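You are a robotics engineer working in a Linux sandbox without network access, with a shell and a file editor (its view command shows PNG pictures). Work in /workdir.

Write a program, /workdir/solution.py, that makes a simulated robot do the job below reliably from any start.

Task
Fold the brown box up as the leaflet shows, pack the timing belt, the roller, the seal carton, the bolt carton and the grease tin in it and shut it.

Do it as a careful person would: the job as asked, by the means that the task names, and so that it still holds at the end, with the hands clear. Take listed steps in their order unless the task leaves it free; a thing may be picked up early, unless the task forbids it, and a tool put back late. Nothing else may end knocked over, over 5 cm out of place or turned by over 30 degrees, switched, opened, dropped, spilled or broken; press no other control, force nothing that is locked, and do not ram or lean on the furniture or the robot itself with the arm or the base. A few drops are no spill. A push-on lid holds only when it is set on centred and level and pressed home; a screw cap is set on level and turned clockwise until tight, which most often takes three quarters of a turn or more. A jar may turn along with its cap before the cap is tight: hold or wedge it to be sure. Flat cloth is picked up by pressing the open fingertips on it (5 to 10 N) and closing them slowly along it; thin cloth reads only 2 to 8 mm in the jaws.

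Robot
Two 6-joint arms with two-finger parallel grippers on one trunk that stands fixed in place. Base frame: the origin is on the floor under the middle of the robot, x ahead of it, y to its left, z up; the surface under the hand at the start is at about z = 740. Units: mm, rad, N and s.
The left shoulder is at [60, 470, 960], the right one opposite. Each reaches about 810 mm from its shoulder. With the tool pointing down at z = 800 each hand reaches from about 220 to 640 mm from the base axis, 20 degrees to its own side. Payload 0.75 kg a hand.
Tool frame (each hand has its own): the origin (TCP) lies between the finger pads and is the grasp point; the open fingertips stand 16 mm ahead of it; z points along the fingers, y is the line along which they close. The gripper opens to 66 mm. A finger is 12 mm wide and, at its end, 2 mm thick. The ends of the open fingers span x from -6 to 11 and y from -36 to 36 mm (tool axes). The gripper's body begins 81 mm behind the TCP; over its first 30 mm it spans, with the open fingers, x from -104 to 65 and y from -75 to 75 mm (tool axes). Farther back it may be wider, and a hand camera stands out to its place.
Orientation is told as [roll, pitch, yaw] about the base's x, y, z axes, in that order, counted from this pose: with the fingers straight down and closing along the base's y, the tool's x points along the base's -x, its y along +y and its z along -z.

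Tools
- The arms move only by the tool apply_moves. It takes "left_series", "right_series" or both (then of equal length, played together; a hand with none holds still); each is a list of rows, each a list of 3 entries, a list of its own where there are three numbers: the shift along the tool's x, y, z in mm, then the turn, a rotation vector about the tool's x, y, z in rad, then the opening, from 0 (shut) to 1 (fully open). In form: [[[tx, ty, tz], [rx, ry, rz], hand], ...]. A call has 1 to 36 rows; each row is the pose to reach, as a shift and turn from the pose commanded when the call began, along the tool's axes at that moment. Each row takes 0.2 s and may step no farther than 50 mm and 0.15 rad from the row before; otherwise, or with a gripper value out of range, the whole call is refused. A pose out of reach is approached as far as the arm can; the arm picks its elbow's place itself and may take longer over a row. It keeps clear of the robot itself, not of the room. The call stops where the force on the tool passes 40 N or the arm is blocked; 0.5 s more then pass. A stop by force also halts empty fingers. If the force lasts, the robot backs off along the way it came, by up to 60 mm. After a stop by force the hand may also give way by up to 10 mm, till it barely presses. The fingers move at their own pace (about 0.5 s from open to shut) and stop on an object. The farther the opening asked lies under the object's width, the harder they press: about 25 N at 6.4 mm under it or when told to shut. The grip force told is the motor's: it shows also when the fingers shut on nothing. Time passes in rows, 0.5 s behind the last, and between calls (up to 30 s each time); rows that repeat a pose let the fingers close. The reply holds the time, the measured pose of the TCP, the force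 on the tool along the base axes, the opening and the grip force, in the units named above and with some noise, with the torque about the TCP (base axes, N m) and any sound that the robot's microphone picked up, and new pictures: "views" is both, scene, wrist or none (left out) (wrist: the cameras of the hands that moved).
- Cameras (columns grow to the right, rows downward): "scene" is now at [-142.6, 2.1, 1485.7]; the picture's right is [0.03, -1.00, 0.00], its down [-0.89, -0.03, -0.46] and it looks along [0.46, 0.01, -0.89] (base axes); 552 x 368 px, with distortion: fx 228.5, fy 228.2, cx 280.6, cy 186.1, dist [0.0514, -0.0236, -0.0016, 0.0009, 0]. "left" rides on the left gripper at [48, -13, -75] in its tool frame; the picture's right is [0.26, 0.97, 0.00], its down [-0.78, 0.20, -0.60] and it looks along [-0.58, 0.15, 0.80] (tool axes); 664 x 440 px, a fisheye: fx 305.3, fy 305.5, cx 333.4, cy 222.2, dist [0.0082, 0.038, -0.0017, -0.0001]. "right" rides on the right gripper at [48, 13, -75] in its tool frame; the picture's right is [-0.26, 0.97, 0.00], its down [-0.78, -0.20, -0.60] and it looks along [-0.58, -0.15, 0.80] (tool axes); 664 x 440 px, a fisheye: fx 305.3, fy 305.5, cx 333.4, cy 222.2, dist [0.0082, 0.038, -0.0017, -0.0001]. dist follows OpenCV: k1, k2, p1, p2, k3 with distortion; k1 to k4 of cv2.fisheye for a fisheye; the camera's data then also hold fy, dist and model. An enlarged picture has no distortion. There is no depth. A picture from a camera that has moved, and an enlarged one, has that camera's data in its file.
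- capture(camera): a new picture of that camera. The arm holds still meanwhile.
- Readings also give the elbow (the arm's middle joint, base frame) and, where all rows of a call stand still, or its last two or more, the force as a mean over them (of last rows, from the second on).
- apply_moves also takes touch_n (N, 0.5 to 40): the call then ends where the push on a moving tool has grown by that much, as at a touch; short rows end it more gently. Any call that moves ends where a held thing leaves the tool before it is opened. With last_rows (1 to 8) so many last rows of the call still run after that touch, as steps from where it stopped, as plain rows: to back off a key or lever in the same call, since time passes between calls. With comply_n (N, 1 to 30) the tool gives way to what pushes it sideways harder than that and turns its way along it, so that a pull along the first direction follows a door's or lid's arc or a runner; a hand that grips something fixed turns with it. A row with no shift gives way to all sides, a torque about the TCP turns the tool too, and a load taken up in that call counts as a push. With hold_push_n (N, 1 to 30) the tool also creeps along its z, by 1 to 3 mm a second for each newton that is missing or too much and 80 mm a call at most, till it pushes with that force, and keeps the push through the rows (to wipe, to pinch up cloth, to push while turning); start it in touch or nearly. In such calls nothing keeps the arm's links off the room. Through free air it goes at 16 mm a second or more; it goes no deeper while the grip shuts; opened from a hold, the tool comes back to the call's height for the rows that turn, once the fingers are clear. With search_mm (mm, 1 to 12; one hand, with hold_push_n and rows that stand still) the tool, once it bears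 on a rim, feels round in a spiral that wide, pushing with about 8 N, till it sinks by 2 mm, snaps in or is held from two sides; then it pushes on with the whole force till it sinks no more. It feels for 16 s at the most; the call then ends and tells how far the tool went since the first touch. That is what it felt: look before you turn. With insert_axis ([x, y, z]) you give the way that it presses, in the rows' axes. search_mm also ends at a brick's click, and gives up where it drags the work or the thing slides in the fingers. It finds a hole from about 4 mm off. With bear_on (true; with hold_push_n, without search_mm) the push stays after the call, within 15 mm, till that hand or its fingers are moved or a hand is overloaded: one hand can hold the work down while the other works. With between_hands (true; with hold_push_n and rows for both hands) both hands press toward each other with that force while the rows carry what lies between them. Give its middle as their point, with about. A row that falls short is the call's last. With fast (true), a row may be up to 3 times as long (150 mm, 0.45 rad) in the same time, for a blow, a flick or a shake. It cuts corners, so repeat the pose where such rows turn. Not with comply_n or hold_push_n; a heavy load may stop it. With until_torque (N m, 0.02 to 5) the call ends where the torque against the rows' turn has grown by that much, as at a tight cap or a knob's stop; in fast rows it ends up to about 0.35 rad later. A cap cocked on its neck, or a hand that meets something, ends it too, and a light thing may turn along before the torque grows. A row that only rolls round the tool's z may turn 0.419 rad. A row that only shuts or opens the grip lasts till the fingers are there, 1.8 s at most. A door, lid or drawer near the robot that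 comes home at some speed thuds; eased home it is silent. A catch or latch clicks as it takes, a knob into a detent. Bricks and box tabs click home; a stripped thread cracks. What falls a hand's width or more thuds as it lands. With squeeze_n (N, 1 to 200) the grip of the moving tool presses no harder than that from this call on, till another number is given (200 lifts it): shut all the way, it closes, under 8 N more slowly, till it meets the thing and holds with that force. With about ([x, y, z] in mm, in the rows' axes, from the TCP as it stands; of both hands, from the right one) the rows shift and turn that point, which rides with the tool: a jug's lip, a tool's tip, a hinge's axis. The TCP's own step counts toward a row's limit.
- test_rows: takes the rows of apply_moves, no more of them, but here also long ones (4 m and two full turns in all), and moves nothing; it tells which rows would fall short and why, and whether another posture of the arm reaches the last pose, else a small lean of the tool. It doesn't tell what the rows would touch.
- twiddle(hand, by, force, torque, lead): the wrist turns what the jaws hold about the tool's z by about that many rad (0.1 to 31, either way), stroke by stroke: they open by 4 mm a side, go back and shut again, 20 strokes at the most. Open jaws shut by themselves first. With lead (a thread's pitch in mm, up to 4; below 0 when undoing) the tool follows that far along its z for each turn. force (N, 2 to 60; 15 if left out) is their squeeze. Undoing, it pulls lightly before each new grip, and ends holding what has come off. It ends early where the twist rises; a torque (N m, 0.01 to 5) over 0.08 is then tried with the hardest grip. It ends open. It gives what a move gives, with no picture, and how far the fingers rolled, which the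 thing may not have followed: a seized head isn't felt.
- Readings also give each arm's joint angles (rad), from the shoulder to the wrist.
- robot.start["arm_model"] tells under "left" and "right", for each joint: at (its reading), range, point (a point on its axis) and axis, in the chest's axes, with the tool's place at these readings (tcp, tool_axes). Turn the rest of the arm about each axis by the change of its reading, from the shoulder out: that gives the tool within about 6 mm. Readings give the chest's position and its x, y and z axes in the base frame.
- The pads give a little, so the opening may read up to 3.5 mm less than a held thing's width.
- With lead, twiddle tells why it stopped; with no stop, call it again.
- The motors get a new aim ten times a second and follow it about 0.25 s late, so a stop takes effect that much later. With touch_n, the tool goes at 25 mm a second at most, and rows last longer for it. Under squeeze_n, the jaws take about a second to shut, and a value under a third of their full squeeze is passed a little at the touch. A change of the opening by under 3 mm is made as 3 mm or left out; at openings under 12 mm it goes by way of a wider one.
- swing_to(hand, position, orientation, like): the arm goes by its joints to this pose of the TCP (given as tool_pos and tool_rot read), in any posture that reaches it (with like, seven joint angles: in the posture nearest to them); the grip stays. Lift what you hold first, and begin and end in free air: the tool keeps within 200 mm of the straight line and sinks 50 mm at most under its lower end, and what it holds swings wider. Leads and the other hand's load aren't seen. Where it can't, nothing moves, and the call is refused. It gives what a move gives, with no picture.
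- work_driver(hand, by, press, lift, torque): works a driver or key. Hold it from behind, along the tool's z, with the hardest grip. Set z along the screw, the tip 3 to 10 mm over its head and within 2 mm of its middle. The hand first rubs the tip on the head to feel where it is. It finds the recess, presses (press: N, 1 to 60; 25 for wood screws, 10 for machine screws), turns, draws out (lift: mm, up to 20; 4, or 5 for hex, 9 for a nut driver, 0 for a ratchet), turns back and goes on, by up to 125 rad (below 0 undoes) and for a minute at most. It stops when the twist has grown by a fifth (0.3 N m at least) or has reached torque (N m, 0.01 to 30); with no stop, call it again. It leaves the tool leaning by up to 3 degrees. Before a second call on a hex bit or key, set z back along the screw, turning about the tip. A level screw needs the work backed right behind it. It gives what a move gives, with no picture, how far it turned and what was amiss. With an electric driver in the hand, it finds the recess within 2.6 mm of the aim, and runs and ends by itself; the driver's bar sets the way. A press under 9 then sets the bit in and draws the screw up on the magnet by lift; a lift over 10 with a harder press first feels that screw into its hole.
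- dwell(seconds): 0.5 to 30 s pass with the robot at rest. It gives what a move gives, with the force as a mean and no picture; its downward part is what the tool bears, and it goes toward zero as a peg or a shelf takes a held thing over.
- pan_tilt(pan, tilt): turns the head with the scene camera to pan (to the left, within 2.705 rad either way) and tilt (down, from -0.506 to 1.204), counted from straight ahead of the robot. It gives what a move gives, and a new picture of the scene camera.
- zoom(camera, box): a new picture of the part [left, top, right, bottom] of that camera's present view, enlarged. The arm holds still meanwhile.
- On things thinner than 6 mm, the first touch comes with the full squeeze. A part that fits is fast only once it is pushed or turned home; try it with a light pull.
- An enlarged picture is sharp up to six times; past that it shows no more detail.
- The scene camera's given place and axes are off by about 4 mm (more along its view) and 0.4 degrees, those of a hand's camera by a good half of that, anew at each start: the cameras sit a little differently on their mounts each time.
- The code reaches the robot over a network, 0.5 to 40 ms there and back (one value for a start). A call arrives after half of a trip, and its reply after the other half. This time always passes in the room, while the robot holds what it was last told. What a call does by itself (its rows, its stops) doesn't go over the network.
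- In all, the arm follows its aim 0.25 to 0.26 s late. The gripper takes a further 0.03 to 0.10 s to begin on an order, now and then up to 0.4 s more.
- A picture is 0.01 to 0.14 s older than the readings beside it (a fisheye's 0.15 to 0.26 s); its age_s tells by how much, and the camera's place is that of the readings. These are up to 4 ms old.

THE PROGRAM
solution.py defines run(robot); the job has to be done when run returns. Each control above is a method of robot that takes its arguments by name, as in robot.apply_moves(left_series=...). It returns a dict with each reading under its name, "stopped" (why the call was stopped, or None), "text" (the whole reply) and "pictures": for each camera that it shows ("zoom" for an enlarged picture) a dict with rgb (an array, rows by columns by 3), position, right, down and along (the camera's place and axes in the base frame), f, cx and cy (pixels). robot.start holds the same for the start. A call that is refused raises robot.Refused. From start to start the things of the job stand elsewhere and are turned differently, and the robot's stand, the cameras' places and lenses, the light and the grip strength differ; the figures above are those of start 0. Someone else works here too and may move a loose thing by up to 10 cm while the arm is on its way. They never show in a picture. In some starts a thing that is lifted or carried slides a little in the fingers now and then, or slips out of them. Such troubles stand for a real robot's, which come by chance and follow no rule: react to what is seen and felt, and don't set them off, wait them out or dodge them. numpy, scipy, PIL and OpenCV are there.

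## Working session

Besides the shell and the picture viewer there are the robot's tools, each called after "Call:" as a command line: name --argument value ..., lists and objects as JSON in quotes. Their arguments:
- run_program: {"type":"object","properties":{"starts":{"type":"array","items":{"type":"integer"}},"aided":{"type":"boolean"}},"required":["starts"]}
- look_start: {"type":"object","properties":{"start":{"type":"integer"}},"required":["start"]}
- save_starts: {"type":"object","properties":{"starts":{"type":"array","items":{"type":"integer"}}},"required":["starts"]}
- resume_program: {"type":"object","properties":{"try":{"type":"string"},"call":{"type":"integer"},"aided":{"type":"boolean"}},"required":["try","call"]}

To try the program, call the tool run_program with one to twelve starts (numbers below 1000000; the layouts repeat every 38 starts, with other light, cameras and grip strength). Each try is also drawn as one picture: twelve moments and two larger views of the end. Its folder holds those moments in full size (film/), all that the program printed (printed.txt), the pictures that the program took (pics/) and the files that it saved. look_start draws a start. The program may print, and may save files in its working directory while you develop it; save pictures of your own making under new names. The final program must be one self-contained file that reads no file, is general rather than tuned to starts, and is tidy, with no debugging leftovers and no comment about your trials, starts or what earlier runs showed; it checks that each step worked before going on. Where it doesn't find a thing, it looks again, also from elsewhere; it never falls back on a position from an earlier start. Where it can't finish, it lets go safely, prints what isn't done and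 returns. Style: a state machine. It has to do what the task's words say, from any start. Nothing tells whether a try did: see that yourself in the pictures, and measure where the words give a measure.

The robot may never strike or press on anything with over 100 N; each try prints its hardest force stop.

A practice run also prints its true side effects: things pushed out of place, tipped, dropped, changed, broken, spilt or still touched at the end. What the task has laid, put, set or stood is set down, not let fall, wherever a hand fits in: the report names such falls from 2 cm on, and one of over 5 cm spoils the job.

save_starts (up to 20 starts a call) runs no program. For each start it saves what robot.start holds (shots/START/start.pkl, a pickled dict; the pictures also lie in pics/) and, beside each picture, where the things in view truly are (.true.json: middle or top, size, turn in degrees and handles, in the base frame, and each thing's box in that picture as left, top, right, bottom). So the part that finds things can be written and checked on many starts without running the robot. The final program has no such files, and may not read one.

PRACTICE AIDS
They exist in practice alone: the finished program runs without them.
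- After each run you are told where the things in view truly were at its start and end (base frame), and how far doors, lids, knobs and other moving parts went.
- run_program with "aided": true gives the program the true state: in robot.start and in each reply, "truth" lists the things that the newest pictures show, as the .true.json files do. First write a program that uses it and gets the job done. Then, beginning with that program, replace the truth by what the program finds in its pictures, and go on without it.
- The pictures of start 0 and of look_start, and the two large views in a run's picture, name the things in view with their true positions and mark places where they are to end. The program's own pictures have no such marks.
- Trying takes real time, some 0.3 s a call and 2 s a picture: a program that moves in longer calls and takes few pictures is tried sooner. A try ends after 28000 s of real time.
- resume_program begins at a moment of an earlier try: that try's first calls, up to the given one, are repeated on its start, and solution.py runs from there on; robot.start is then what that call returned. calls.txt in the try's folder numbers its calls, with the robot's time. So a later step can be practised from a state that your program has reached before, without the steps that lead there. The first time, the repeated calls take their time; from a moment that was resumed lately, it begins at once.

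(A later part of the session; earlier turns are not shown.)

```bash
cd /workdir && for s in 57 77 76; do echo == $s; grep -n "lock_front" runs/145_start$s/moves.txt | cut -c1-330 | sed 's/front:[0-9]*//; s/attempt//' ; grep -n heard runs/145_start$s/printed.txt | cut -c1-200; done; grep -h "lock_front\[" runs/14[15]_*/printed.txt | cut -c1-100
```

```text
== 57
467:532 lock_ front:2057 | l  at [396. -15.   7.] err [-3.1 -2.5 -1.3] push [  0.   0. -25.] F [-1.  1. 24.] w 8.8/8 g 0 | r* at [ 439. -149.    8.] err [-3.2  3.7 -0. ] push [0. 0. 0.] F [-3. -0.  2.] w 28.1/28 g 1 # fw=90 wt=27 iw=128 fs=90 ffe=90 fbe=88 ns=90 nbe=90
468:533 lock_ front:2057 | l  at [396. -15.   7.] err [-2.4 -1.9 -1.2] push [  0.   0. -25.] F [-2.  2. 25.] w 8.8/8 g 0 | r* at [ 439. -148.    8.] err [-1.7 -2.3 -0.8] push [0. 0. 0.] F [-8. -7.  9.] w 11.1/0 g 20 # fw=91 wt=50 iw=125 fs=90 ffe=90 fbe=88 ns=90 nbe=90
469:534 wait:554 lock_ front:2057 | l  at [396. -15.   7.] err [-2.2 -1.7 -1.2] push [  0.   0. -25.] F [-1.  1. 25.] w 8.8/8 g 0 | r* at [ 439. -148.    8.] err [-1.2 -3.5 -1. ] push [0. 0. 0.] F [-6. -7.  7.] w 8.2/0 g 32 # fw=91 wt=57 iw=122 fs=90 ffe=90 fbe=88 ns=90 nbe=90
470:535 lock_ front:2057 | l  at [396. -15.   7.] err [-2.3 -1.9 -1.1] push [  0.   0. -25.] F [-2.  1. 26.] w 8.8/8 g 0 | r* at [ 439. -152.   22.] err [-3.5  3.3 -4.6] push [0. 0. 0.] F [2. 3. 0.] w 16.1/16 g 2 # fw=90 wt=45 iw=122 fs=90 ffe=90 fbe=88 ns=90 nbe=90
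471:536 lock_ front:2057 | l  at [396. -15.   7.] err [-2.2 -1.8 -1.1] push [  0.   0. -25.] F [-2.  1. 25.] w 8.8/8 g 0 | r* at [ 439. -152.   22.] err [-3.5  1.2 -4.4] push [0. 0. 0.] F [ 1.  2. -2.] w 10.7/0 g 13 # fw=91 wt=51 iw=124 fs=90 ffe=90 fbe=88 ns=90 nbe=90
472:537 lift_off:1198 lock_ front:2057 | l* at [393. -17.  80.] err [-0.1 -1.6  1.1] push [0. 0. 0.] F [ 1. -2. -3.] w 8.8/8 g 0 # fw=91 wt=57 iw=122 fs=90 ffe=90 fbe=88 nfe=90 nbe=90
473:538 descend:560 lock_ front:2057 | l* at [ 329. -149.   77.] err [-2.2 -0.9  3. ] push [0. 0. 0.] F [-2.  4.  1.] w 0.0/0 g 25 # fw=91 wt=58 iw=121 fs=90 ffe=90 fbe=88 ns=90 nfe=90 nbe=90
474:539 descend:560 lock_ front:2057 | l* at [ 330. -148.   65.] err [-0.9 -1.1  4. ] push [0. 0. 0.] F [-2.  3.  2.] w 0.0/0 g 25 # fw=91 wt=58 iw=121 fs=90 ffe=90 fbe=88 ns=90 nfe=90 nbe=90
475:540 descend:560 lock_ front:2057 | l* at [ 330. -148.   56.] err [ 0.7 -0.6  4.2] push [0. 0. 0.] F [ 1. -0.  1.] w 0.0/0 g 25 # fw=91 wt=58 iw=121 fs=90 ffe=90 fbe=88 ns=90 nfe=90 nbe=90
476:541 lock_ front:2057 | l* at [ 328. -148.   46.] err [ 3.1 -2.9 10.3] push [ 0.  0. -4.] F [-1.  2. 10.] w 0.0/0 g 26 # fw=91 wt=59 iw=120 fs=90 ffe=90 fbe=88 ns=90 nfe=90 nbe=90
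477:542 lock_ front:2057 | l* at [ 328. -148.   46.] err [ 4.4 -2.8  9.1] push [ -0.  -4. -16.] F [ 0.  4. 20.] w 0.0/0 g 26 | r* at [ 439. -152.   17.] err [ 1.1 -2.7  0.5] push [  0.   0. -12.] F [-2. -3. 18.] w 8.2/0 g 22 # fw=90 wt=60 iw=119 fs=90 ffe=90 fbe=88 ns=90 nfe=90 nbe=90
478:543 lock_ front:2057 | l* at [ 328. -148.   46.] err [ 4.  -2.1  7.8] push [ -0.  -6. -23.] F [ 4.  3. 22.] w 0.0/0 g 25 | r* at [ 439. -152.   12.] err [ 1.2 -2.6  4.5] push [  0.   0. -12.] F [-4. -4. 24.] w 8.2/0 g 22 # fw=90 wt=70 iw=111 fs=90 ffe=90 fbe=88 ns=90 nfe=90 nbe=90
479:544 lock_ front:2057 | l* at [ 328. -148.   46.] err [ 4.4 -1.6  6.4] push [ -0.  -7. -29.] F [ 3.  3. 28.] w 0.0/0 g 26 | r* at [ 439. -152.    7.] err [ 1.5 -2.4  7.9] push [  0.   0. -12.] F [-7. -6. 28.] w 8.5/0 g 23 # fw=90 wt=82 iw=98 fs=90 ffe=90 fbe=88 ns=90 nfe=90 nbe=90
480:545 lock_ front:2057 | l* at [ 329. -118.   76.] err [ 0.8 -2.  -0.3] push [0. 0. 0.] F [ 2. -5. -2.] w 0.0/0 g 26 | r  at [ 439. -152.    7.] err [ 1.5 -2.1  7.7] push [  0.   0. -12.] F [-7. -6. 31.] w 8.5/0 g 23 # fw=90 wt=83 iw=97 fs=90 ffe=90 fbe=88 ns=90 nfe=90 nbe=90
481:546 lock_ front:2057 | r* at [ 439. -152.    7.] err [-1.  -3.2 -2.8] push [0. 0. 0.] F [-3. -3.  1.] w 16.3/16 g 0 # fw=90 wt=81 iw=98 fs=90 ffe=90 fbe=88 ns=90 nfe=90 nbe=90
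482:547 lift_off:1198 lock_ front:2057 | r* at [ 438. -155.   80.] err [-0.2 -0.8 -4. ] push [0. 0. 0.] F [ 0.  1. -3.] w 30.3/30 g 0 # fw=90 wt=81 iw=98 fs=90 ffe=90 fbe=88 ns=90 nfe=90 nbe=90
82:   NOTE[544] heard: click, click lock_front:1512 front:2057
== 77
411:467 lock_ front:2057 | l  at [405.  -8.   7.] err [-1.3 -2.3 -0.8] push [  0.   0. -23.] F [-0.  0. 22.] w 7.0/8 g 0 | r* at [ 448. -142.    8.] err [-1.9  4.4  0.6] push [0. 0. 0.] F [-3. -2.  4.] w 26.2/28 g 2 # fw=89 wt=29 iw=126 fs=90 ffe=90 fbe=88 ns=90 nbe=88
412:468 lock_ front:2057 | l  at [405.  -8.   7.] err [-0.3 -1.4 -1. ] push [  0.   0. -23.] F [-1.  2. 24.] w 7.0/8 g 0 | r* at [ 448. -141.    8.] err [ 0.2 -3.4  0. ] push [0. 0. 0.] F [-6. -7.  4.] w 8.2/0 g 28 # fw=91 wt=57 iw=123 fs=90 ffe=90 fbe=88 ns=90 nbe=88
413:469 wait:554 lock_ front:2057 | l  at [405.  -8.   7.] err [-0.3 -1.4 -1. ] push [  0.   0. -23.] F [-1.  2. 24.] w 7.0/8 g 0 | r* at [ 448. -141.    8.] err [ 0.3 -3.3 -0.1] push [0. 0. 0.] F [-7. -7.  5.] w 8.2/0 g 28 # fw=91 wt=58 iw=121 fs=90 ffe=90 fbe=88 ns=90 nbe=88
414:470 lock_ front:2057 | l  at [405.  -8.   7.] err [-0.5 -1.6 -0.9] push [  0.   0. -23.] F [-1.  1. 22.] w 7.0/8 g 0 | r* at [ 448. -145.   22.] err [-4.   2.6 -4.9] push [0. 0. 0.] F [ 1.  3. -5.] w 16.5/16 g 1 # fw=90 wt=48 iw=120 fs=90 ffe=90 fbe=88 ns=90 nbe=88
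415:471 lock_ front:2057 | l  at [405.  -8.   7.] err [-0.3 -1.5 -0.9] push [  0.   0. -23.] F [-0.  1. 22.] w 7.0/8 g 0 | r* at [ 448. -145.   22.] err [-3.5  0.4 -4.3] push [0. 0. 0.] F [-0.  0. -1.] w 9.2/0 g 14 # fw=91 wt=55 iw=123 fs=90 ffe=90 fbe=88 ns=90 nbe=88
416:472 lift_off:1198 lock_ front:2057 | l* at [405.  -9.  80.] err [ 0.2 -0.3 -0.7] push [0. 0. 0.] F [ 0.  0. -2.] w 7.0/8 g 0 # fw=91 wt=58 iw=121 fs=90 ffe=90 fbe=88 nfe=90 nbe=88
417:473 descend:560 lock_ front:2057 | l* at [ 338. -142.   77.] err [-0.2 -0.1  2.8] push [0. 0. 0.] F [-2.  6.  1.] w 0.0/0 g 23 # fw=91 wt=58 iw=121 fs=90 ffe=90 fbe=88 ns=90 nfe=90 nbe=88
418:474 descend:560 lock_ front:2057 | l* at [ 338. -142.   65.] err [-0.1 -0.4  2.2] push [0. 0. 0.] F [-2.  3.  1.] w 0.0/0 g 22 # fw=91 wt=58 iw=121 fs=90 ffe=90 fbe=88 ns=90 nfe=90 nbe=88
419:475 descend:560 lock_ front:2057 | l* at [ 338. -142.   58.] err [ 0.5 -1.5  2.8] push [0. 0. 0.] F [-0.  1.  1.] w 0.0/0 g 22 # fw=91 wt=58 iw=121 fs=90 ffe=90 fbe=88 ns=90 nfe=90 nbe=88
420:476 lock_ front:2057 | l* at [ 337. -141.   47.] err [ 1.7 -2.3  7.9] push [ 0.  0. -4.] F [-2.  2. 10.] w 0.0/0 g 22 # fw=91 wt=59 iw=120 fs=90 ffe=90 fbe=88 ns=90 nfe=90 nbe=88
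421:477 lock_ front:2057 | l* at [ 337. -141.   47.] err [ 2.9 -1.4  5.6] push [ -0.  -4. -16.] F [ 1.  4. 18.] w 0.0/0 g 23 | r* at [ 448. -145.   17.] err [ 0.9 -1.9 -0.1] push [  0.   0. -12.] F [-2. -2. 17.] w 8.2/0 g 22 # fw=90 wt=60 iw=119 fs=90 ffe=90 fbe=88 ns=90 nfe=90 nbe=88
422:478 lock_ front:2057 | l* at [ 337. -141.   47.] err [ 2.9 -1.4  4.3] push [ -0.  -6. -23.] F [ 2.  4. 22.] w 0.0/0 g 23 | r* at [ 448. -145.   12.] err [ 1.1 -2.   3.8] push [  0.   0. -12.] F [-4. -4. 22.] w 8.5/0 g 22 # fw=90 wt=71 iw=109 fs=90 ffe=90 fbe=88 ns=90 nfe=90 nbe=88
423:479 lock_ front:2057 | l* at [ 337. -141.   47.] err [ 2.9 -1.   3.2] push [ -0.  -7. -29.] F [ 2.  5. 28.] w 0.0/0 g 23 | r* at [ 448. -145.    7.] err [ 1.4 -2.2  7.5] push [  0.   0. -12.] F [-7. -6. 26.] w 8.5/0 g 22 # fw=90 wt=83 iw=98 fs=90 ffe=90 fbe=88 ns=90 nfe=90 nbe=88
424:480 lock_ front:2057 | l* at [ 338. -111.   77.] err [ 2.7 -2.3  0. ] push [0. 0. 0.] F [ 2. -5. -3.] w 0.0/0 g 22 | r  at [ 448. -145.    7.] err [ 1.3 -1.2  7.1] push [  0.   0. -12.] F [-5. -5. 27.] w 8.5/0 g 22 # fw=90 wt=84 iw=96 fs=90 ffe=90 fbe=88 ns=90 nfe=90 nbe=88
425:481 lock_ front:2057 | r* at [ 448. -145.    7.] err [-0.2 -2.1 -3.4] push [0. 0. 0.] F [-1. -1.  4.] w 15.2/16 g 0 # fw=90 wt=82 iw=98 fs=90 ffe=90 fbe=88 ns=90 nfe=90 nbe=88
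426:482 lift_off:1198 lock_ front:2057 | r* at [ 448. -147.   80.] err [ 1.3 -1.5 -3.6] push [0. 0. 0.] F [-0.  1. -3.] w 30.2/30 g 0 # fw=90 wt=82 iw=98 fs=90 ffe=90 fbe=88 ns=90 nfe=90 nbe=88
68:   NOTE[479] heard: click, click lock_front:1512 front:2057
== 76
417:475 lock_ front:2057 | l  at [401. -15.   7.] err [-0.9 -1.5 -0.8] push [  0.   0. -24.] F [-1. -1. 22.] w 8.3/8 g 0 | r* at [ 446. -147.    8.] err [2.8 4.5 7. ] push [0. 0. 0.] F [0. 0. 5.] w 26.5/28 g 2 # fw=89 wt=97 iw=57 fs=90 ffe=90 fbe=88 ns=90 nbe=89
418:476 lock_ front:2057 | l  at [401. -15.   7.] err [-0.8 -1.3 -0.9] push [  0.   0. -24.] F [ 0.  0. 22.] w 8.3/8 g 0 | r* at [ 446. -147.    8.] err [3.1 2.3 6. ] push [0. 0. 0.] F [-0. -2. 12.] w 21.8/0 g 23 # fw=89 wt=95 iw=65 fs=90 ffe=90 fbe=88 ns=90 nbe=89
419:477 wait:554 lock_ front:2057 | l  at [401. -15.   7.] err [-0.8 -1.3 -0.9] push [  0.   0. -24.] F [-0. -0. 23.] w 8.3/8 g 0 | r* at [ 446. -147.    8.] err [3.1 2.1 5.9] push [0. 0. 0.] F [-1. -1. 11.] w 21.6/0 g 22 # fw=89 wt=94 iw=66 fs=90 ffe=90 fbe=88 ns=90 nbe=89
420:478 lock_ front:2057 | l  at [401. -15.   7.] err [-0.9 -1.5 -0.8] push [  0.   0. -24.] F [-1.  0. 24.] w 8.3/8 g 0 | r* at [ 446. -147.   13.] err [2.9 1.2 1.2] push [-0. -8.  0.] F [ 2.  9. -4.] w 20.3/0 g 19 # fw=89 wt=89 iw=74 fs=90 ffe=90 fbe=88 ns=90 nbe=89
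421:479 wait:554 lock_ front:2057 | l  at [401. -15.   7.] err [-1.  -1.6 -0.7] push [  0.   0. -24.] F [ 0. -2. 23.] w 8.3/8 g 0 | r* at [ 446. -147.   13.] err [ 2.6 -0.7  1.5] push [-0. -8.  0.] F [ 1.  8. -6.] w 17.2/0 g 17 # fw=89 wt=80 iw=87 fs=90 ffe=90 fbe=88 ns=90 nbe=89
422:480 lock_ front:2057 | l  at [401. -15.   7.] err [-0.9 -2.1 -0.7] push [  0.   0. -24.] F [ 1. -4. 21.] w 8.3/8 g 0 | r* at [ 446. -147.   13.] err [ 2.4 -5.2  1.9] push [ -0. -16.   0.] F [-2. 14. -1.] w 8.3/0 g 23 # fw=90 wt=71 iw=109 fs=90 ffe=90 fbe=88 ns=90 nbe=89
423:481 wait:554 lock_ front:2057 | l  at [401. -15.   7.] err [-0.9 -2.3 -0.7] push [  0.   0. -24.] F [ 1. -4. 20.] w 8.3/8 g 0 | r* at [ 446. -147.   13.] err [ 2.4 -5.3  1.9] push [ -0. -16.   0.] F [-2. 13. -3.] w 8.3/0 g 23 # fw=90 wt=71 iw=109 fs=90 ffe=90 fbe=88 ns=90 nbe=89
424:482 lock_ front:2057 | l  at [401. -15.   7.] err [-0.9 -2.2 -0.8] push [  0.   0. -24.] F [ 1. -1. 23.] w 8.3/8 g 0 | r* at [ 446. -150.   22.] err [-1.4 -2.3 -3.3] push [0. 0. 0.] F [ 1. -0. -3.] w 15.6/16 g 0 # fw=90 wt=70 iw=108 fs=90 ffe=90 fbe=88 ns=90 nbe=89
425:483 lock_ front:2057 | l  at [401. -15.   7.] err [-0.9 -2.2 -0.8] push [  0.   0. -24.] F [-0.  0. 23.] w 8.3/8 g 0 | r* at [ 446. -150.   22.] err [-1.5 -1.7 -2.7] push [0. 0. 0.] F [ 3.  3. -0.] w 8.6/0 g 17 # fw=90 wt=70 iw=110 fs=90 ffe=90 fbe=88 ns=90 nbe=89
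426:484 lift_off:1198 lock_ front:2057 | l* at [400. -17.  80.] err [ 0.7 -1.3 -0.9] push [0. 0. 0.] F [-0.  1. -3.] w 8.3/8 g 0 # fw=90 wt=70 iw=110 fs=90 ffe=90 fbe=88 nfe=90 nbe=89
427:485 descend:560 lock_ front:2057 | l* at [ 336. -149.   77.] err [-0.  -1.   3.3] push [0. 0. 0.] F [-2.  4.  1.] w 0.0/0 g 20 # fw=90 wt=70 iw=110 fs=90 ffe=90 fbe=88 ns=90 nfe=90 nbe=89
428:486 descend:560 lock_ front:2057 | l* at [ 336. -148.   64.] err [-0.6 -2.   3.7] push [0. 0. 0.] F [-0. -0.  1.] w 0.0/0 g 19 # fw=90 wt=70 iw=110 fs=90 ffe=90 fbe=88 ns=90 nfe=90 nbe=89
429:487 descend:560 lock_ front:2057 | l* at [ 336. -147.   56.] err [ 0.9 -1.   4. ] push [0. 0. 0.] F [ 1. -1.  2.] w 0.0/0 g 18 # fw=90 wt=70 iw=110 fs=90 ffe=90 fbe=88 ns=90 nfe=90 nbe=89
430:488 lock_ front:2057 | l* at [ 335. -148.   46.] err [ 2.3 -0.8  6.4] push [ 0.  0. -4.] F [-1.  4.  9.] w 0.0/0 g 20 # fw=90 wt=71 iw=109 fs=90 ffe=90 fbe=88 ns=90 nfe=90 nbe=89
431:489 lock_ front:2057 | l* at [ 335. -148.   46.] err [ 3.8 -0.5  3.2] push [ -0.  -4. -16.] F [ 2.  3. 16.] w 0.0/0 g 18 | r* at [ 446. -150.   17.] err [ 1.  -2.2 -1. ] push [  0.   0. -12.] F [-3. -2. 16.] w 8.8/0 g 14 # fw=90 wt=91 iw=89 fs=90 ffe=90 fbe=88 ns=90 nfe=90 nbe=89
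432:490 lock_ front:2057 | l* at [ 335. -148.   46.] err [ 3.8 -0.9  2.7] push [ -0.  -6. -23.] F [ 2.  2. 22.] w 0.0/0 g 19 | r* at [ 446. -150.   12.] err [ 1.4 -2.1  0.7] push [  0.   0. -12.] F [-0. -0. 16.] w 8.8/0 g 15 # fw=90 wt=95 iw=86 fs=90 ffe=90 fbe=88 ns=90 nfe=90 nbe=89
433:491 lock_ front:2057 | l* at [ 335. -148.   46.] err [ 3.8 -1.   2.7] push [ -0.  -7. -29.] F [ 3.  4. 24.] w 0.0/0 g 19 | r* at [ 446. -150.    7.] err [ 1.7 -2.2  1.1] push [  0.   0. -12.] F [-0. -0. 17.] w 9.1/0 g 15 # fw=90 wt=95 iw=86 fs=90 ffe=90 fbe=88 ns=90 nfe=90 nbe=89
434:492 lock_ front:2057 | l* at [ 335. -118.   76.] err [ 2.3 -1.1  0.3] push [0. 0. 0.] F [ 3. -6. -2.] w 0.0/0 g 19 | r  at [ 446. -150.    7.] err [ 1.6 -2.2  0.3] push [  0.   0. -12.] F [ 1. -0. 15.] w 8.6/0 g 14 # fw=90 wt=95 iw=86 fs=90 ffe=90 fbe=88 ns=90 nfe=90 nbe=89
435:493 lock_ front:2057 | r* at [ 446. -150.    7.] err [-0.1 -2.1 -3.9] push [0. 0. 0.] F [1. 1. 2.] w 16.4/16 g 0 # fw=89 wt=93 iw=86 fs=90 ffe=90 fbe=88 ns=90 nfe=90 nbe=89
436:494 lift_off:1198 lock_ front:2057 | r* at [ 446. -152.   80.] err [ 1.2 -0.6 -1.1] push [0. 0. 0.] F [-1.  1. -2.] w 30.4/30 g 0 # fw=89 wt=93 iw=86 fs=90 ffe=90 fbe=88 ns=90 nfe=90 nbe=89
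73:   NOTE[489] heard: click, click lock_front:1512 front:2057
  lock_front[469] w=30.2 fw=89 wt=94 iw=85 fs=90 ffe=90 ns=90 nfe=90 nbe=87
  lock_front[520] w=29.6 fw=89 wt=94 iw=86 fs=90 ffe=90 fbe=87 ns=90 nfe=90 nbe=88
  lock_front[482] w=30.2 fw=89 wt=94 iw=86 fs=90 ffe=90 fbe=88 ns=90 nfe=90 nbe=88
  lock_front[647] w=30.4 fw=89 wt=93 iw=86 fs=90 ffe=90 fbe=86 ns=90 nfe=90 nbe=88
  lock_front[559] w=30.4 fw=89 wt=93 iw=86 fs=90 ffe=90 fbe=88 ns=90 nfe=90 nbe=89
  lock_front[566] w=29.9 fw=89 wt=92 iw=87 fs=90 ffe=90 fbe=86 ns=90 nfe=90 nbe=86
  lock_front[557] w=30.4 fw=89 wt=94 iw=86 fs=90 ffe=90 fbe=87 ns=90 nfe=90 nbe=88
  lock_front[505] w=29.8 fw=89 wt=93 iw=86 fs=90 ffe=90 fbe=88 ns=90 nfe=90 nbe=87
  lock_front[485] w=29.5 fw=89 wt=94 iw=86 fs=90 ffe=90 fbe=89 ns=90 nfe=90 nbe=87
  lock_front[493] w=29.6 fw=89 wt=93 iw=86 fs=90 ffe=90 ns=90 nfe=90 nbe=88
  lock_front[487] w=30.5 fw=90 wt=82 iw=97 fs=90 ffe=90 fbe=87 ns=90 nfe=90 nbe=89
  lock_front[529] w=29.6 fw=89 wt=93 iw=86 fs=90 ffe=90 fbe=88 ns=90 nfe=90 nbe=88
  lock_front[491] w=29.8 fw=89 wt=93 iw=86 fs=90 ffe=90 fbe=88 ns=90 nfe=90 nbe=88
  lock_front[547] w=30.3 fw=90 wt=81 iw=98 fs=90 ffe=90 fbe=88 ns=90 nfe=90 nbe=90
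  lock_front[544] w=29.7 fw=89 wt=93 iw=86 fs=90 ffe=90 fbe=87 ns=90 nfe=90 nbe=88
  lock_front[510] w=29.4 fw=89 wt=84 iw=95 fs=90 ffe=90 fbe=87 ns=89 nfe=90 nbe=88
  lock_front[491] w=30.0 fw=89 wt=93 iw=87 fs=90 ffe=90 fbe=87 ns=90 nfe=90 nbe=88
  lock_front[494] w=30.4 fw=89 wt=93 iw=86 fs=90 ffe=90 fbe=88 ns=90 nfe=90 nbe=89
  lock_front[482] w=30.2 fw=90 wt=82 iw=98 fs=90 ffe=90 fbe=88 ns=90 nfe=90 nbe=88
  lock_front[531] w=30.2 fw=89 wt=94 iw=86 fs=90 ffe=90 fbe=87 ns=90 nfe=90 nbe=88
  lock_front[491] w=30.1 fw=89 wt=93 iw=86 fs=90 ffe=90 fbe=88 ns=90 nfe=90 nbe=87
  lock_front[541] w=29.6 fw=89 wt=93 iw=86 fs=90 ffe=90 fbe=88 ns=90 nfe=90 nbe=87
  lock_front[583] w=30.2 fw=89 wt=93 iw=86 fs=90 ffe=90 fbe=89 ns=90 nfe=90 nbe=87
  lock_front[495] w=29.8 fw=89 wt=94 iw=85 fs=90 ffe=90 fbe=88 ns=90 nfe=90 nbe=90
```

```bash
cd /workdir && for d in runs/1[2-4]?_start*; do l=$(grep -h "lock_front\[" $d/printed.txt | tail -1 | grep -o "wt=[0-9]* iw=[0-9]*"); t=$(grep -h "tuck_flap\[" $d/printed.txt | tail -1 | grep -o "bw=[0-9]* l=[0-9]*"); s=${d##*start}; [ -n "$l" ] && echo "L$((s % 38)) s$s $l $t"; done | sort -V | awk '{printf "%s | ", $0; if (NR%4==0) print ""}'; echo; grep -n "roll_front\|pinch.*inner" runs/145_start77/moves.txt | sed 's/.*#//' | cut -c1-30 | tr '\n' ';'; echo;  grep -n "roll_front\|pinch.*inner" runs/145_start76/moves.txt | sed 's/.*#//' | cut -c1-30| tr '\n' ';'; echo;  grep -n "roll_front\|pinch.*inner" runs/145_start57/moves.txt | sed 's/.*#//' | cut -c1-30| tr '\n' ';'
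```

```text
L0 s38 wt=94 iw=86 bw=87 l=93 | L0 s76 wt=93 iw=86 bw=87 l=93 | L1 s39 wt=93 iw=86 bw=87 l=93 | L1 s39 wt=93 iw=86 bw=87 l=93 | 
L1 s77 wt=82 iw=98 bw=90 l=90 | L2 s40 wt=93 iw=86  | L2 s40 wt=94 iw=86 bw=87 l=93 | L2 s78 wt=94 iw=86 bw=87 l=93 | 
L3 s41 wt=93 iw=86 bw=87 l=93 | L3 s41 wt=94 iw=86 bw=87 l=93 | L3 s79 wt=93 iw=86 bw=87 l=93 | L4 s42 wt=94 iw=86 bw=87 l=93 | 
L4 s80 wt=93 iw=86 bw=87 l=93 | L5 s43 wt=93 iw=86 bw=87 l=93 | L5 s81 wt=93 iw=86 bw=87 l=93 | L6 s44 wt=93 iw=86  | 
L6 s82 wt=94 iw=85 bw=87 l=93 | L7 s45 wt=92 iw=87 bw=87 l=93 | L8 s8 wt=93 iw=86 bw=87 l=93 | L8 s8 wt=94 iw=86 bw=87 l=93 | 
L8 s46 wt=94 iw=86 bw=87 l=93 | L8 s46 wt=94 iw=86 bw=87 l=93 | L9 s9 wt=94 iw=86 bw=87 l=93 | L9 s47 wt=93 iw=86 bw=87 l=93 | 
L9 s47 wt=94 iw=86 bw=87 l=93 | L10 s10 wt=94 iw=85 bw=87 l=93 | L10 s48 wt=93 iw=86 bw=87 l=94 | L11 s49 wt=94 iw=86 bw=87 l=93 | 
L12 s50 wt=93 iw=86 bw=87 l=93 | L12 s88 wt=93 iw=86 bw=87 l=93 | L13 s13 wt=93 iw=86 bw=87 l=93 | L13 s51 wt=94 iw=86 bw=87 l=93 | 
L14 s52 wt=93 iw=86  | L15 s15 wt=93 iw=86 bw=87 l=93 | L15 s53 wt=93 iw=86 bw=87 l=93 | L15 s53 wt=94 iw=86 bw=87 l=93 | 
L16 s54 wt=82 iw=97 bw=90 l=90 | L17 s17 wt=94 iw=85 bw=87 l=93 | L17 s55 wt=94 iw=85 bw=87 l=93 | L18 s56 wt=89 iw=91 bw=90 l=90 | 
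L18 s56 wt=93 iw=86 bw=87 l=93 | L19 s57 wt=81 iw=98 bw=90 l=90 | L20 s20 wt=93 iw=86 bw=87 l=93 | L20 s58 wt=93 iw=86 bw=87 l=93 | 
L21 s21 wt=94 iw=86 bw=87 l=93 | L21 s59 wt=84 iw=95 bw=90 l=90 | L22 s22 wt=93 iw=86 bw=87 l=93 | L22 s60 wt=94 iw=86 bw=87 l=93 | 
L23 s23 wt=93 iw=86 bw=87 l=93 | L23 s23 wt=94 iw=86 bw=87 l=93 | L23 s61 wt=92 iw=87 bw=87 l=93 | L23 s61 wt=94 iw=86 bw=87 l=93 | 
L24 s24 wt=94 iw=86 bw=87 l=93 | L24 s62 wt=93 iw=87 bw=87 l=93 | L25 s25 wt=92 iw=87 bw=53 l=21 | L25 s25 wt=93 iw=86 bw=87 l=93 | 
L25 s63 wt=93 iw=86 bw=87 l=93 | 
 fs=80 ffe=82 fbe=88 ns=80 nfe; fs=80 ffe=82 fbe=88 ns=80 nfe; fs=80 ffe=82 fbe=88 ns=80 nfe; fs=80 ffe=82 fbe=88 ns=80 nfe; fs=80 ffe=82 fbe=88 ns=80 nfe; wt=23 iw=24 fs=80 ffe=81 fbe=; wt=6 iw=6 fs=80 ffe=81 fbe=88; wt=6 iw=6 fs=80 ffe=81 fbe=88; wt=6 iw=6 fs=80 ffe=81 fbe=88; wt=6 iw=6 fs=80 ffe=81 fbe=88; wt=6 iw=6 fs=80 ffe=81 fbe=88; wt=6 iw=6 fs=80 ffe=81 fbe=88; wt=6 iw=6 fs=80 ffe=81 fbe=88; wt=24 iw=40 fs=80 ffe=81 fbe=; wt=8 iw=15 fs=80 ffe=81 fbe=8; wt=8 iw=15 fs=80 ffe=81 fbe=8; wt=8 iw=15 fs=92 ffe=81 fbe=8; wt=8 iw=15 fs=92 ffe=81 fbe=8; wt=8 iw=15 fs=92 ffe=81 fbe=8; fw=8 wt=15 iw=25 fs=91 ffe=81; fw=23 wt=19 iw=30 fs=89 ffe=8; fw=42 wt=21 iw=33 fs=87 ffe=8; fw=58 wt=20 iw=32 fs=86 ffe=8; fw=68 wt=22 iw=35 fs=86 ffe=8; fw=74 wt=27 iw=41 fs=86 ffe=8; fw=73 wt=33 iw=71 fs=86 ffe=8; fw=81 wt=32 iw=96 fs=89 ffe=8; fw=88 wt=30 iw=119 fs=89 ffe=; fw=90 wt=28 iw=128 fs=90 ffe=; fw=91 wt=38 iw=129 fs=90 ffe=;
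 fs=80 ffe=81 fbe=88 ns=78 nfe; fs=80 ffe=81 fbe=88 ns=78 nfe; fs=80 ffe=81 fbe=88 ns=78 nfe; fs=80 ffe=81 fbe=88 ns=78 nfe; fs=80 ffe=81 fbe=88 ns=78 nfe; wt=30 iw=15 fs=80 ffe=81 fbe=; wt=9 fs=80 ffe=81 fbe=88 ns=7; wt=9 fs=80 ffe=81 fbe=88 ns=7; wt=9 fs=80 ffe=81 fbe=88 ns=7; wt=9 fs=80 ffe=81 fbe=88 ns=7; wt=9 fs=80 ffe=81 fbe=88 ns=7; wt=9 fs=80 ffe=81 fbe=88 ns=7; wt=9 fs=80 ffe=81 fbe=88 ns=7; wt=41 iw=14 fs=80 ffe=81 fbe=; wt=15 fs=80 ffe=81 fbe=88 ns=; wt=15 fs=80 ffe=81 fbe=88 ns=; wt=15 fs=91 ffe=81 fbe=88 ns=; wt=15 fs=91 ffe=81 fbe=88 ns=; wt=15 fs=91 ffe=81 fbe=88 ns=; fw=8 wt=26 iw=5 fs=91 ffe=81 ; fw=21 wt=36 iw=9 fs=89 ffe=81; fw=41 wt=36 iw=9 fs=87 ffe=83; fw=59 wt=33 iw=8 fs=86 ffe=85; fw=76 wt=30 iw=7 fs=85 ffe=88; fw=89 wt=29 iw=6 fs=85 ffe=90; fw=91 wt=56 iw=11 fs=86 ffe=9; fw=91 wt=95 iw=11 fs=90 ffe=9; fw=90 wt=98 iw=32 fs=90 ffe=9; fw=90 wt=98 iw=42 fs=90 ffe=9; fw=89 wt=97 iw=61 fs=90 ffe=9;
 fs=79 ffe=82 fbe=88 ns=80 nfe; fs=79 ffe=82 fbe=88 ns=80 nfe; fs=79 ffe=82 fbe=88 ns=80 nfe; fs=79 ffe=82 fbe=88 ns=80 nfe; fs=79 ffe=82 fbe=88 ns=80 nfe; wt=20 iw=28 fs=79 ffe=82 fbe=; wt=4 iw=8 fs=79 ffe=82 fbe=88; wt=4 iw=8 fs=79 ffe=82 fbe=88; wt=4 iw=8 fs=79 ffe=82 fbe=88; wt=4 iw=8 fs=79 ffe=82 fbe=88; wt=4 iw=8 fs=79 ffe=82 fbe=88; wt=4 iw=8 fs=79 ffe=82 fbe=88; wt=4 iw=8 fs=79 ffe=82 fbe=88; wt=20 iw=43 fs=79 ffe=82 fbe=; wt=6 iw=18 fs=79 ffe=82 fbe=8; wt=6 iw=18 fs=79 ffe=82 fbe=8; wt=6 iw=18 fs=92 ffe=82 fbe=8; wt=6 iw=18 fs=92 ffe=82 fbe=8; wt=6 iw=18 fs=92 ffe=82 fbe=8; fw=10 wt=12 iw=27 fs=91 ffe=8; fw=21 wt=16 iw=33 fs=90 ffe=8; fw=38 wt=18 iw=38 fs=88 ffe=8; fw=55 wt=18 iw=36 fs=87 ffe=8; fw=70 wt=18 iw=37 fs=86 ffe=8; fw=74 wt=23 iw=47 fs=86 ffe=8; fw=75 wt=24 iw=80 fs=86 ffe=8; fw=82 wt=24 iw=105 fs=88 ffe=; fw=89 wt=21 iw=127 fs=89 ffe=; fw=90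 wt=21 iw=134 fs=89 ffe=; fw=91 wt=36 iw=130 fs=90 ffe=;
```

```bash
cd /workdir && for s in 77 76; do echo == $s; grep  "roll_\|inner" runs/145_start$s/moves.txt | sed 's/| l  at[^|]*|/|/; s/fs=.*//; s/front:[0-9]*//; s/raise_flap.*|/|/' | cut -c1-200; done; sed -n 110,175p src/p1_model.py
```

```text
== 77
382 travel:551 peer:1240 inner_wall:2025 | r* at [ 402. -220.   90.] err [ 1.   0.8 -1.1] push [0. 0. 0.] F [-3. -4.  1.] w 66.0/66 g 0 # 
386 approach:1193 pinch:1334 inner_wall:2029 | r* at [ 387. -227.   13.] err [1.3 1.3 0.9] push [0. 0. 0.] F [2. 1. 2.] w 66.0/66 g 0 # 
387 pinch:1336 inner_wall:2029 | r* at [ 387. -227.    4.] err [-1.7 -1.4 -0.4] push [  0.   0. -10.] F [-2. -2. 19.] w 66.0/66 g 0 # 
388 pinch:1336 inner_wall:2029 | r* at [ 387. -227.    5.] err [-1.2 -0.9 -0.4] push [  0.   0. -10.] F [-8. -5. 16.] w 65.5/66 g 0 # 
389 pinch:1341 inner_wall:2029 | r* at [ 387. -224.    2.] err [ 0.2 -1.1 -0. ] push [  0.   0. -10.] F [-3. -1. 12.] w 59.5/59 g 1 # 
390 pinch:1343 inner_wall:2029 | r* at [ 387. -222.    2.] err [ 0.5 -4.1 -0.2] push [ -0.   5. -20.] F [ -2. -10.  26.] w 57.0/49 g 7 # 
391 pinch:1351 inner_wall:2029 | r* at [ 387. -215.   20.] err [ 1.  -2.2  1. ] push [ -0.   5. -20.] F [-4. -9. 24.] w 52.8/46 g 9 # wt=23 iw=24 
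392 pinch:1353 inner_wall:2029 | r* at [ 387. -221.   24.] err [ 1.6 -1.5  0.2] push [  0.   0. -12.] F [ 2.  4. 10.] w 64.5/66 g 0 # wt=6 iw=6 
393 pinch:1355 inner_wall:2029 | r* at [ 387. -225.   64.] err [ 1.9 -1.7 -1.4] push [0. 0. 0.] F [-0. -0. -2.] w 65.5/66 g 0 # wt=6 iw=6 
394 travel:551 peer:1240 inner_wall:2025 | r* at [ 402. -220.   90.] err [ 0.4  0.3 -1.2] push [0. 0. 0.] F [ 2.  1. -3.] w 65.5/66 g 0 # wt=6 iw=6 
398 approach:1193 pinch:1334 inner_wall:2029 | r* at [ 388. -226.   13.] err [0.4 0.9 0.4] push [0. 0. 0.] F [1. 1. 2.] w 65.5/66 g 0 # wt=6 iw=6 
399 pinch:1336 inner_wall:2029 | r* at [ 388. -226.    4.] err [-1.9 -0.9 -0.2] push [  0.   0. -10.] F [-2. -2. 20.] w 65.5/66 g 0 # wt=6 iw=6 
400 pinch:1336 inner_wall:2029 | r* at [ 388. -226.    5.] err [-1.5 -0.3 -0.6] push [  0.   0. -10.] F [-7. -4. 16.] w 65.0/66 g 0 # wt=6 iw=6 
401 pinch:1341 inner_wall:2029 | r* at [ 388. -221.    2.] err [-0.7 -1.4 -0.4] push [  0.   0. -10.] F [-1. -2.  9.] w 57.2/57 g 0 # wt=6 iw=6 
402 pinch:1343 inner_wall:2029 | r* at [ 388. -219.    2.] err [-0.6 -3.  -0.5] push [ -0.   5. -13.] F [ -5. -10.  22.] w 55.2/47 g 9 # wt=6 iw=6 
403 pinch:1351 inner_wall:2029 | r* at [ 388. -211.   19.] err [ 0.3 -0.1  1.7] push [ -0.   5. -13.] F [-3. -7. 19.] w 50.2/42 g 7 # wt=24 iw=40 
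404 pinch:1353 inner_wall:2029 | r* at [ 388. -218.   25.] err [1.5 1.8 0.2] push [  0.   0. -12.] F [4. 5. 8.] w 65.0/66 g 0 # wt=8 iw=15 
405 pinch:1355 inner_wall:2029 | r* at [ 388. -224.   65.] err [ 0.7 -0.7 -2.4] push [0. 0. 0.] F [ 0. -0. -2.] w 65.8/66 g 0 # wt=8 iw=15 
406 travel:551 peer:1240 inner_wall:2025 | r* at [ 403. -219.   90.] err [ 0.1 -0.7 -1.4] push [0. 0. 0.] F [-0. -0. -2.] w 65.8/66 g 0 # wt=8 iw=15 
453 travel:551 approach:1191 roll_ | r* at [ 446. -256.   60.] err [ 2.5 -0.7 -0.6] push [0. 0. 0.] F [ 1. -1.  1.] w 0.0/0 g 25 # wt=8 iw=15 
454 approach:1193 roll_ front:2055 | r* at [ 446. -256.   11.] err [ 1.3 -0.6 -1.5] push [0. 0. 0.] F [-3. -1.  2.] w 0.0/0 g 24 # wt=8 iw=15 
455 roll_ front:2055 | r* at [ 446. -244.   11.] err [ 0.3 -1.3 -1.8] push [0. 0. 0.] F [-3. -0.  1.] w 0.0/0 g 25 # wt=8 iw=15 
456 roll_ front:2055 | r* at [ 446. -235.   37.] err [ 0.6  2.3 -0.8] push [0. 3. 1.] F [ 5. -1. -4.] w 0.0/0 g 25 # fw=8 wt=15 iw=25 
457 roll_ front:2055 | r* at [ 447. -214.   61.] err [-0.   1.9 -1. ] push [0. 4. 1.] F [ 0. -3. -4.] w 0.0/0 g 25 # fw=23 wt=19 iw=30 
458 roll_ front:2055 | r* at [ 447. -196.   69.] err [-0.1  1.7  0. ] push [ 0.  3. -0.] F [-0. -4. -1.] w 20.0/20 g 0 # fw=42 wt=21 iw=33 
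459 roll_ front:2055 | r* at [ 447. -187.   65.] err [0.8 1.7 1. ] push [ 0.  3. -1.] F [-4. -3.  2.] w 50.5/50 g 0 # fw=58 wt=20 iw=32 
460 roll_ front:2055 | r* at [ 447. -177.   59.] err [1.4 2.9 2.3] push [ 0.  3. -2.] F [-3. -3.  6.] w 66.0/66 g 0 # fw=68 wt=22 iw=35 
461 roll_ front:2055 | r* at [ 446. -165.   53.] err [2.1 3.7 4.8] push [ 0.  2. -2.] F [-2. -2.  6.] w 66.0/66 g 0 # fw=74 wt=27 iw=41 
462 roll_ front:2055 | r* at [ 446. -155.   40.] err [ 3.  -0.1  1.8] push [ 0.  1. -4.] F [-2. -2.  6.] w 66.0/66 g 0 # fw=73 wt=33 iw=71 
463 roll_ front:2055 | r* at [ 446. -149.   31.] err [ 2.8 -1.6  0.1] push [-0. -2. -5.] F [-3. -1.  6.] w 57.5/58 g 1 # fw=81 wt=32 iw=96 
464 roll_ front:2055 | r* at [ 446. -145.   21.] err [ 2.8 -2.9  0.4] push [-0. -3. -4.] F [-3.  0.  4.] w 44.0/44 g 1 # fw=88 wt=30 iw=119 
465 roll_ front:2055 | r* at [ 446. -144.   16.] err [1.4 1.9 1.5] push [-0. -2. -2.] F [-3.  0.  4.] w 27.8/27 g 1 # fw=90 wt=28 iw=128 
466 roll_ front:2055 | r* at [ 446. -146.   18.] err [ 0.4  3.3 -0.4] push [0. 3. 0.] F [-2. -4. -1.] w 14.2/5 g 23 # fw=91 wt=38 iw=129 
== 76
378 travel:551 peer:1240 inner_wall:2025 | r* at [ 405. -227.   90.] err [-0.5 -0.1 -0.2] push [0. 0. 0.] F [-2. -2.  1.] w 65.8/66 g 0 # 
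382 approach:1193 pinch:1334 inner_wall:2029 | r* at [ 390. -233.   13.] err [-0.7 -0.2 -1.2] push [0. 0. 0.] F [ 0. -0.  2.] w 65.8/66 g 0 # 
383 pinch:1336 inner_wall:2029 | r* at [ 390. -233.    4.] err [-2.5 -2.  -0.7] push [  0.   0. -10.] F [-3. -1. 22.] w 65.8/66 g 0 # 
384 pinch:1336 inner_wall:2029 | r* at [ 390. -233.    5.] err [-1.8 -1.3 -1.2] push [  0.   0. -10.] F [-5. -4. 15.] w 65.0/66 g 0 # 
385 pinch:1341 inner_wall:2029 | r* at [ 390. -230.    2.] err [-0.5 -1.6 -0.8] push [  0.   0. -10.] F [-1. -1.  4.] w 59.5/59 g 0 # 
386 pinch:1343 inner_wall:2029 | r* at [ 390. -228.    2.] err [-0.5 -3.4 -1. ] push [  0.   5. -20.] F [-1. -7. 19.] w 55.9/49 g 7 # 
387 pinch:1351 inner_wall:2029 | r* at [ 390. -221.   20.] err [ 0.  -3.   0.7] push [  0.   5. -20.] F [-2. -8. 20.] w 52.8/46 g 7 # wt=30 iw=15 
388 pinch:1353 inner_wall:2029 | r* at [ 390. -227.   24.] err [ 0.1 -2.9  0.1] push [  0.   0. -12.] F [1. 2. 8.] w 64.5/66 g 0 # wt=9 
389 pinch:1355 inner_wall:2029 | r* at [ 390. -232.   64.] err [ 1.5 -1.5  0.2] push [0. 0. 0.] F [ 0.  1. -3.] w 65.8/66 g 0 # wt=9 
390 travel:551 peer:1240 inner_wall:2025 | r* at [ 405. -226.   90.] err [-0.4  0.1 -0.3] push [0. 0. 0.] F [ 1.  0. -3.] w 65.8/66 g 0 # wt=9 
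394 approach:1193 pinch:1334 inner_wall:2029 | r* at [ 391. -233.   13.] err [ 0.3 -0.3  0.7] push [0. 0. 0.] F [-1.  0.  2.] w 65.8/66 g 0 # wt=9 
395 pinch:1336 inner_wall:2029 | r* at [ 391. -233.    4.] err [-2.5 -2.8 -1. ] push [  0.   0. -10.] F [-2. -0. 13.] w 65.8/66 g 0 # wt=9 
396 pinch:1336 inner_wall:2029 | r* at [ 391. -233.    5.] err [-2.1 -2.1 -0.9] push [  0.   0. -10.] F [-5. -4. 13.] w 65.3/66 g 0 # wt=9 
397 pinch:1341 inner_wall:2029 | r* at [ 391. -229.    2.] err [-1.  -4.2 -0.8] push [  0.   0. -10.] F [-3. -3. 10.] w 58.2/58 g 1 # wt=9 
398 pinch:1343 inner_wall:2029 | r* at [ 391. -227.    2.] err [-0.7 -5.2 -0.9] push [  0.   5. -13.] F [-4. -9. 16.] w 54.9/48 g 6 # wt=9 
399 pinch:1351 inner_wall:2029 | r* at [ 391. -219.   19.] err [ 0.3 -1.4  1.3] push [  0.   5. -13.] F [-4. -7. 18.] w 50.4/43 g 6 # wt=41 iw=14 
400 pinch:1353 inner_wall:2029 | r* at [ 391. -225.   25.] err [ 1.   0.3 -0.1] push [  0.   0. -12.] F [3. 4. 8.] w 64.7/66 g 0 # wt=15 
401 pinch:1355 inner_wall:2029 | r* at [ 391. -231.   65.] err [ 0.1 -1.2 -1.4] push [0. 0. 0.] F [-0.  0. -2.] w 65.8/66 g 0 # wt=15 
402 travel:551 peer:1240 inner_wall:2025 | r* at [ 406. -226.   90.] err [0.4 0.6 1.3] push [0. 0. 0.] F [ 2.  2. -1.] w 65.8/66 g 0 # wt=15 
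461 travel:551 approach:1191 roll_ | r* at [ 445. -263.   60.] err [ 0.1 -0.  -0.9] push [0. 0. 0.] F [-0. -1.  1.] w 0.0/0 g 19 # wt=15 
462 approach:1193 roll_ front:2055 | r* at [ 445. -263.    6.] err [-0.3 -0.5 -1.6] push [0. 0. 0.] F [-1. -1.  2.] w 0.0/0 g 18 # wt=15 
463 roll_ front:2055 | r* at [ 445. -251.    6.] err [-0.2 -2.  -1.8] push [0. 0. 0.] F [-4. -1.  2.] w 0.0/0 g 19 # wt=15 
464 roll_ front:2055 | r* at [ 445. -244.   31.] err [0.1 0.6 0.3] push [0. 3. 1.] F [ 3. -2. -4.] w 0.0/0 g 19 # fw=8 wt=26 iw=5 
465 roll_ front:2055 | r* at [ 445. -224.   58.] err [-0.   3.1  0.3] push [0. 4. 1.] F [ 1. -3. -2.] w 0.0/0 g 19 # fw=21 wt=36 iw=9 
466 roll_ front:2055 | r* at [ 445. -206.   68.] err [0.5 1.3 1.5] push [0. 3. 0.] F [-2. -4.  0.] w 19.8/20 g 0 # fw=41 wt=36 iw=9 
467 roll_ front:2055 | r* at [ 446. -195.   64.] err [0.3 0.5 0.5] push [ 0.  3. -1.] F [-3. -3.  2.] w 50.2/50 g 0 # fw=59 wt=33 iw=8 
468 roll_ front:2055 | r* at [ 445. -182.   59.] err [-0.4  1.   0.4] push [ 0.  3. -2.] F [-2. -3.  2.] w 65.8/66 g 0 # fw=76 wt=30 iw=7 
469 roll_ front:2055 | r* at [ 446. -169.   55.] err [0.  1.6 1.6] push [ 0.  2. -2.] F [-3. -2.  4.] w 66.0/66 g 0 # fw=89 wt=29 iw=6 
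470 roll_ front:2055 | r* at [ 446. -159.   43.] err [ 1.9 -0.4  2.7] push [ 0.  1. -4.] F [-4. -4.  6.] w 66.0/66 g 0 # fw=91 wt=56 iw=11 
471 roll_ front:2055 | r* at [ 446. -152.   34.] err [ 1.8 -3.2  1.7] push [-0. -2. -5.] F [-5. -2.  7.] w 58.0/58 g 0 # fw=91 wt=95 iw=11 
472 roll_ front:2055 | r* at [ 446. -149.   24.] err [3.7 0.  3.8] push [-0. -3. -4.] F [-2.  1.  7.] w 45.2/44 g 2 # fw=90 wt=98 iw=32 
473 roll_ front:2055 | r* at [ 446. -148.   23.] err [3.1 3.8 5.6] push [-0. -2. -2.] F [-0.  2.  6.] w 27.6/27 g 2 # fw=90 wt=98 iw=42 
474 roll_ front:2055 | r* at [ 446. -150.   28.] err [ 2.8  2.2 -0.4] push [0. 3. 0.] F [-1. -4. -5.] w 17.2/5 g 24 # fw=89 wt=97 iw=61 
def climb(score, start, steps):
    """The nearest peak of a score, by trial steps that are halved twice."""
    x, best = np.array(start, float), score(start)
    for size in (1, 0.5, 0.25):
        for _ in range(12):
            trials = [x + sign * size * step for step in np.diag(steps) if step.any() for sign in (1, -1)]
            scores = [score(trial) for trial in trials]
            if max(scores) <= best:
                break
            x, best = trials[np.argmax(scores)], max(scores)
    return x


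class Solids:
    """A set of oriented blocks that tells its distance from spheres."""

    def __init__(self, solids):
        self.centres, self.axes, self.halves = (np.array(v) for v in zip(*solids))

    def distance(self, spheres):
        beyond = np.abs((spheres[:, :3] - self.centres[:, None]) @ self.axes) - self.halves[:, None]
        distance = np.linalg.norm(np.maximum(beyond, 0), axis=2) + np.minimum(beyond.max(2), 0)
        return (distance - spheres[:, 3]).min()


def sphere_gap(a, b):
    return (np.linalg.norm(a[:, None, :3] - b[:, :3], axis=2) - a[:, 3:] - b[:, 3]).min()


# ------------------------------------------------------------------------------------------- the things

CARD = 3.0
WALL, WALL_TOP, INNER_WALL, LID, FLAP = 48.1, 6.7, 45.9, 173.0, 40.0
HALF_X, HALF_Y, EAR_Y, WING_X = 101.5, 91.6, 88.2, 97.0
SIDES = {'far': 1, 'near': -1}
FRONT, BACK = ('front wall', 'wall top', 'inner wall'), ('back wall', 'lid')

Panel = namedtuple('Panel', 'parent hinge axis corners')


def make_panels():
    """The blank lying flat, parents first. A positive angle lifts a panel toward its parent's inner face."""
    panels = {}

    def add(name, parent, hinge, away, outline):
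        corners = np.array([(x, y, z) for z in (0, CARD) for x, y in outline], float)
        panels[name] = Panel(parent, np.r_[hinge, CARD / 2], np.cross(away, UP), corners)

    def across(*half):
        return [(s * x, y) for x, y in half for s in (1, -1)]

    add('floor', None, (0, 0), EX, across((HALF_X, -HALF_Y), (HALF_X, HALF_Y)))
    add('front wall', 'floor', (0, -HALF_Y), -EY, across((103, -HALF_Y), (103, -139.7)))
    add('wall top', 'front wall', (0, -139.7), -EY, across((99, -139.7), (99, -146.4)))
    add('inner wall', 'wall top', (0, -146.4), -EY, across((98.7, -146.4), (95.8, -192.3)))
    add('back wall', 'floor', (0, HALF_Y), EY, across((HALF_X, HALF_Y), (HALF_X, 139.7)))
    add('lid', 'back wall', (0, 139.7), EY, across((WING_X, 139.7), (WING_X, 312.7)))
    add('flap', 'lid', (0, 312.7), EY, across((93, 312.7), (81, 352.7)))
    for end, s in SIDES.items():
        def mirrored(*outline):
            return [(s * x, y) for x, y in outline]

        add(f'{end} tab', 'inner wall', (0, -192.3), -EY,
            mirrored((38.5, -192.3), (40.5, -195.3), (71.5, -195.3), (73.5, -192.3)))
        add(f'{end} side', 'floor', (s * HALF_X, 0), s * EX,
            mirrored((HALF_X, -EAR_Y), (149.6, -EAR_Y), (149.6, EAR_Y), (HALF_X, EAR_Y)))
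```

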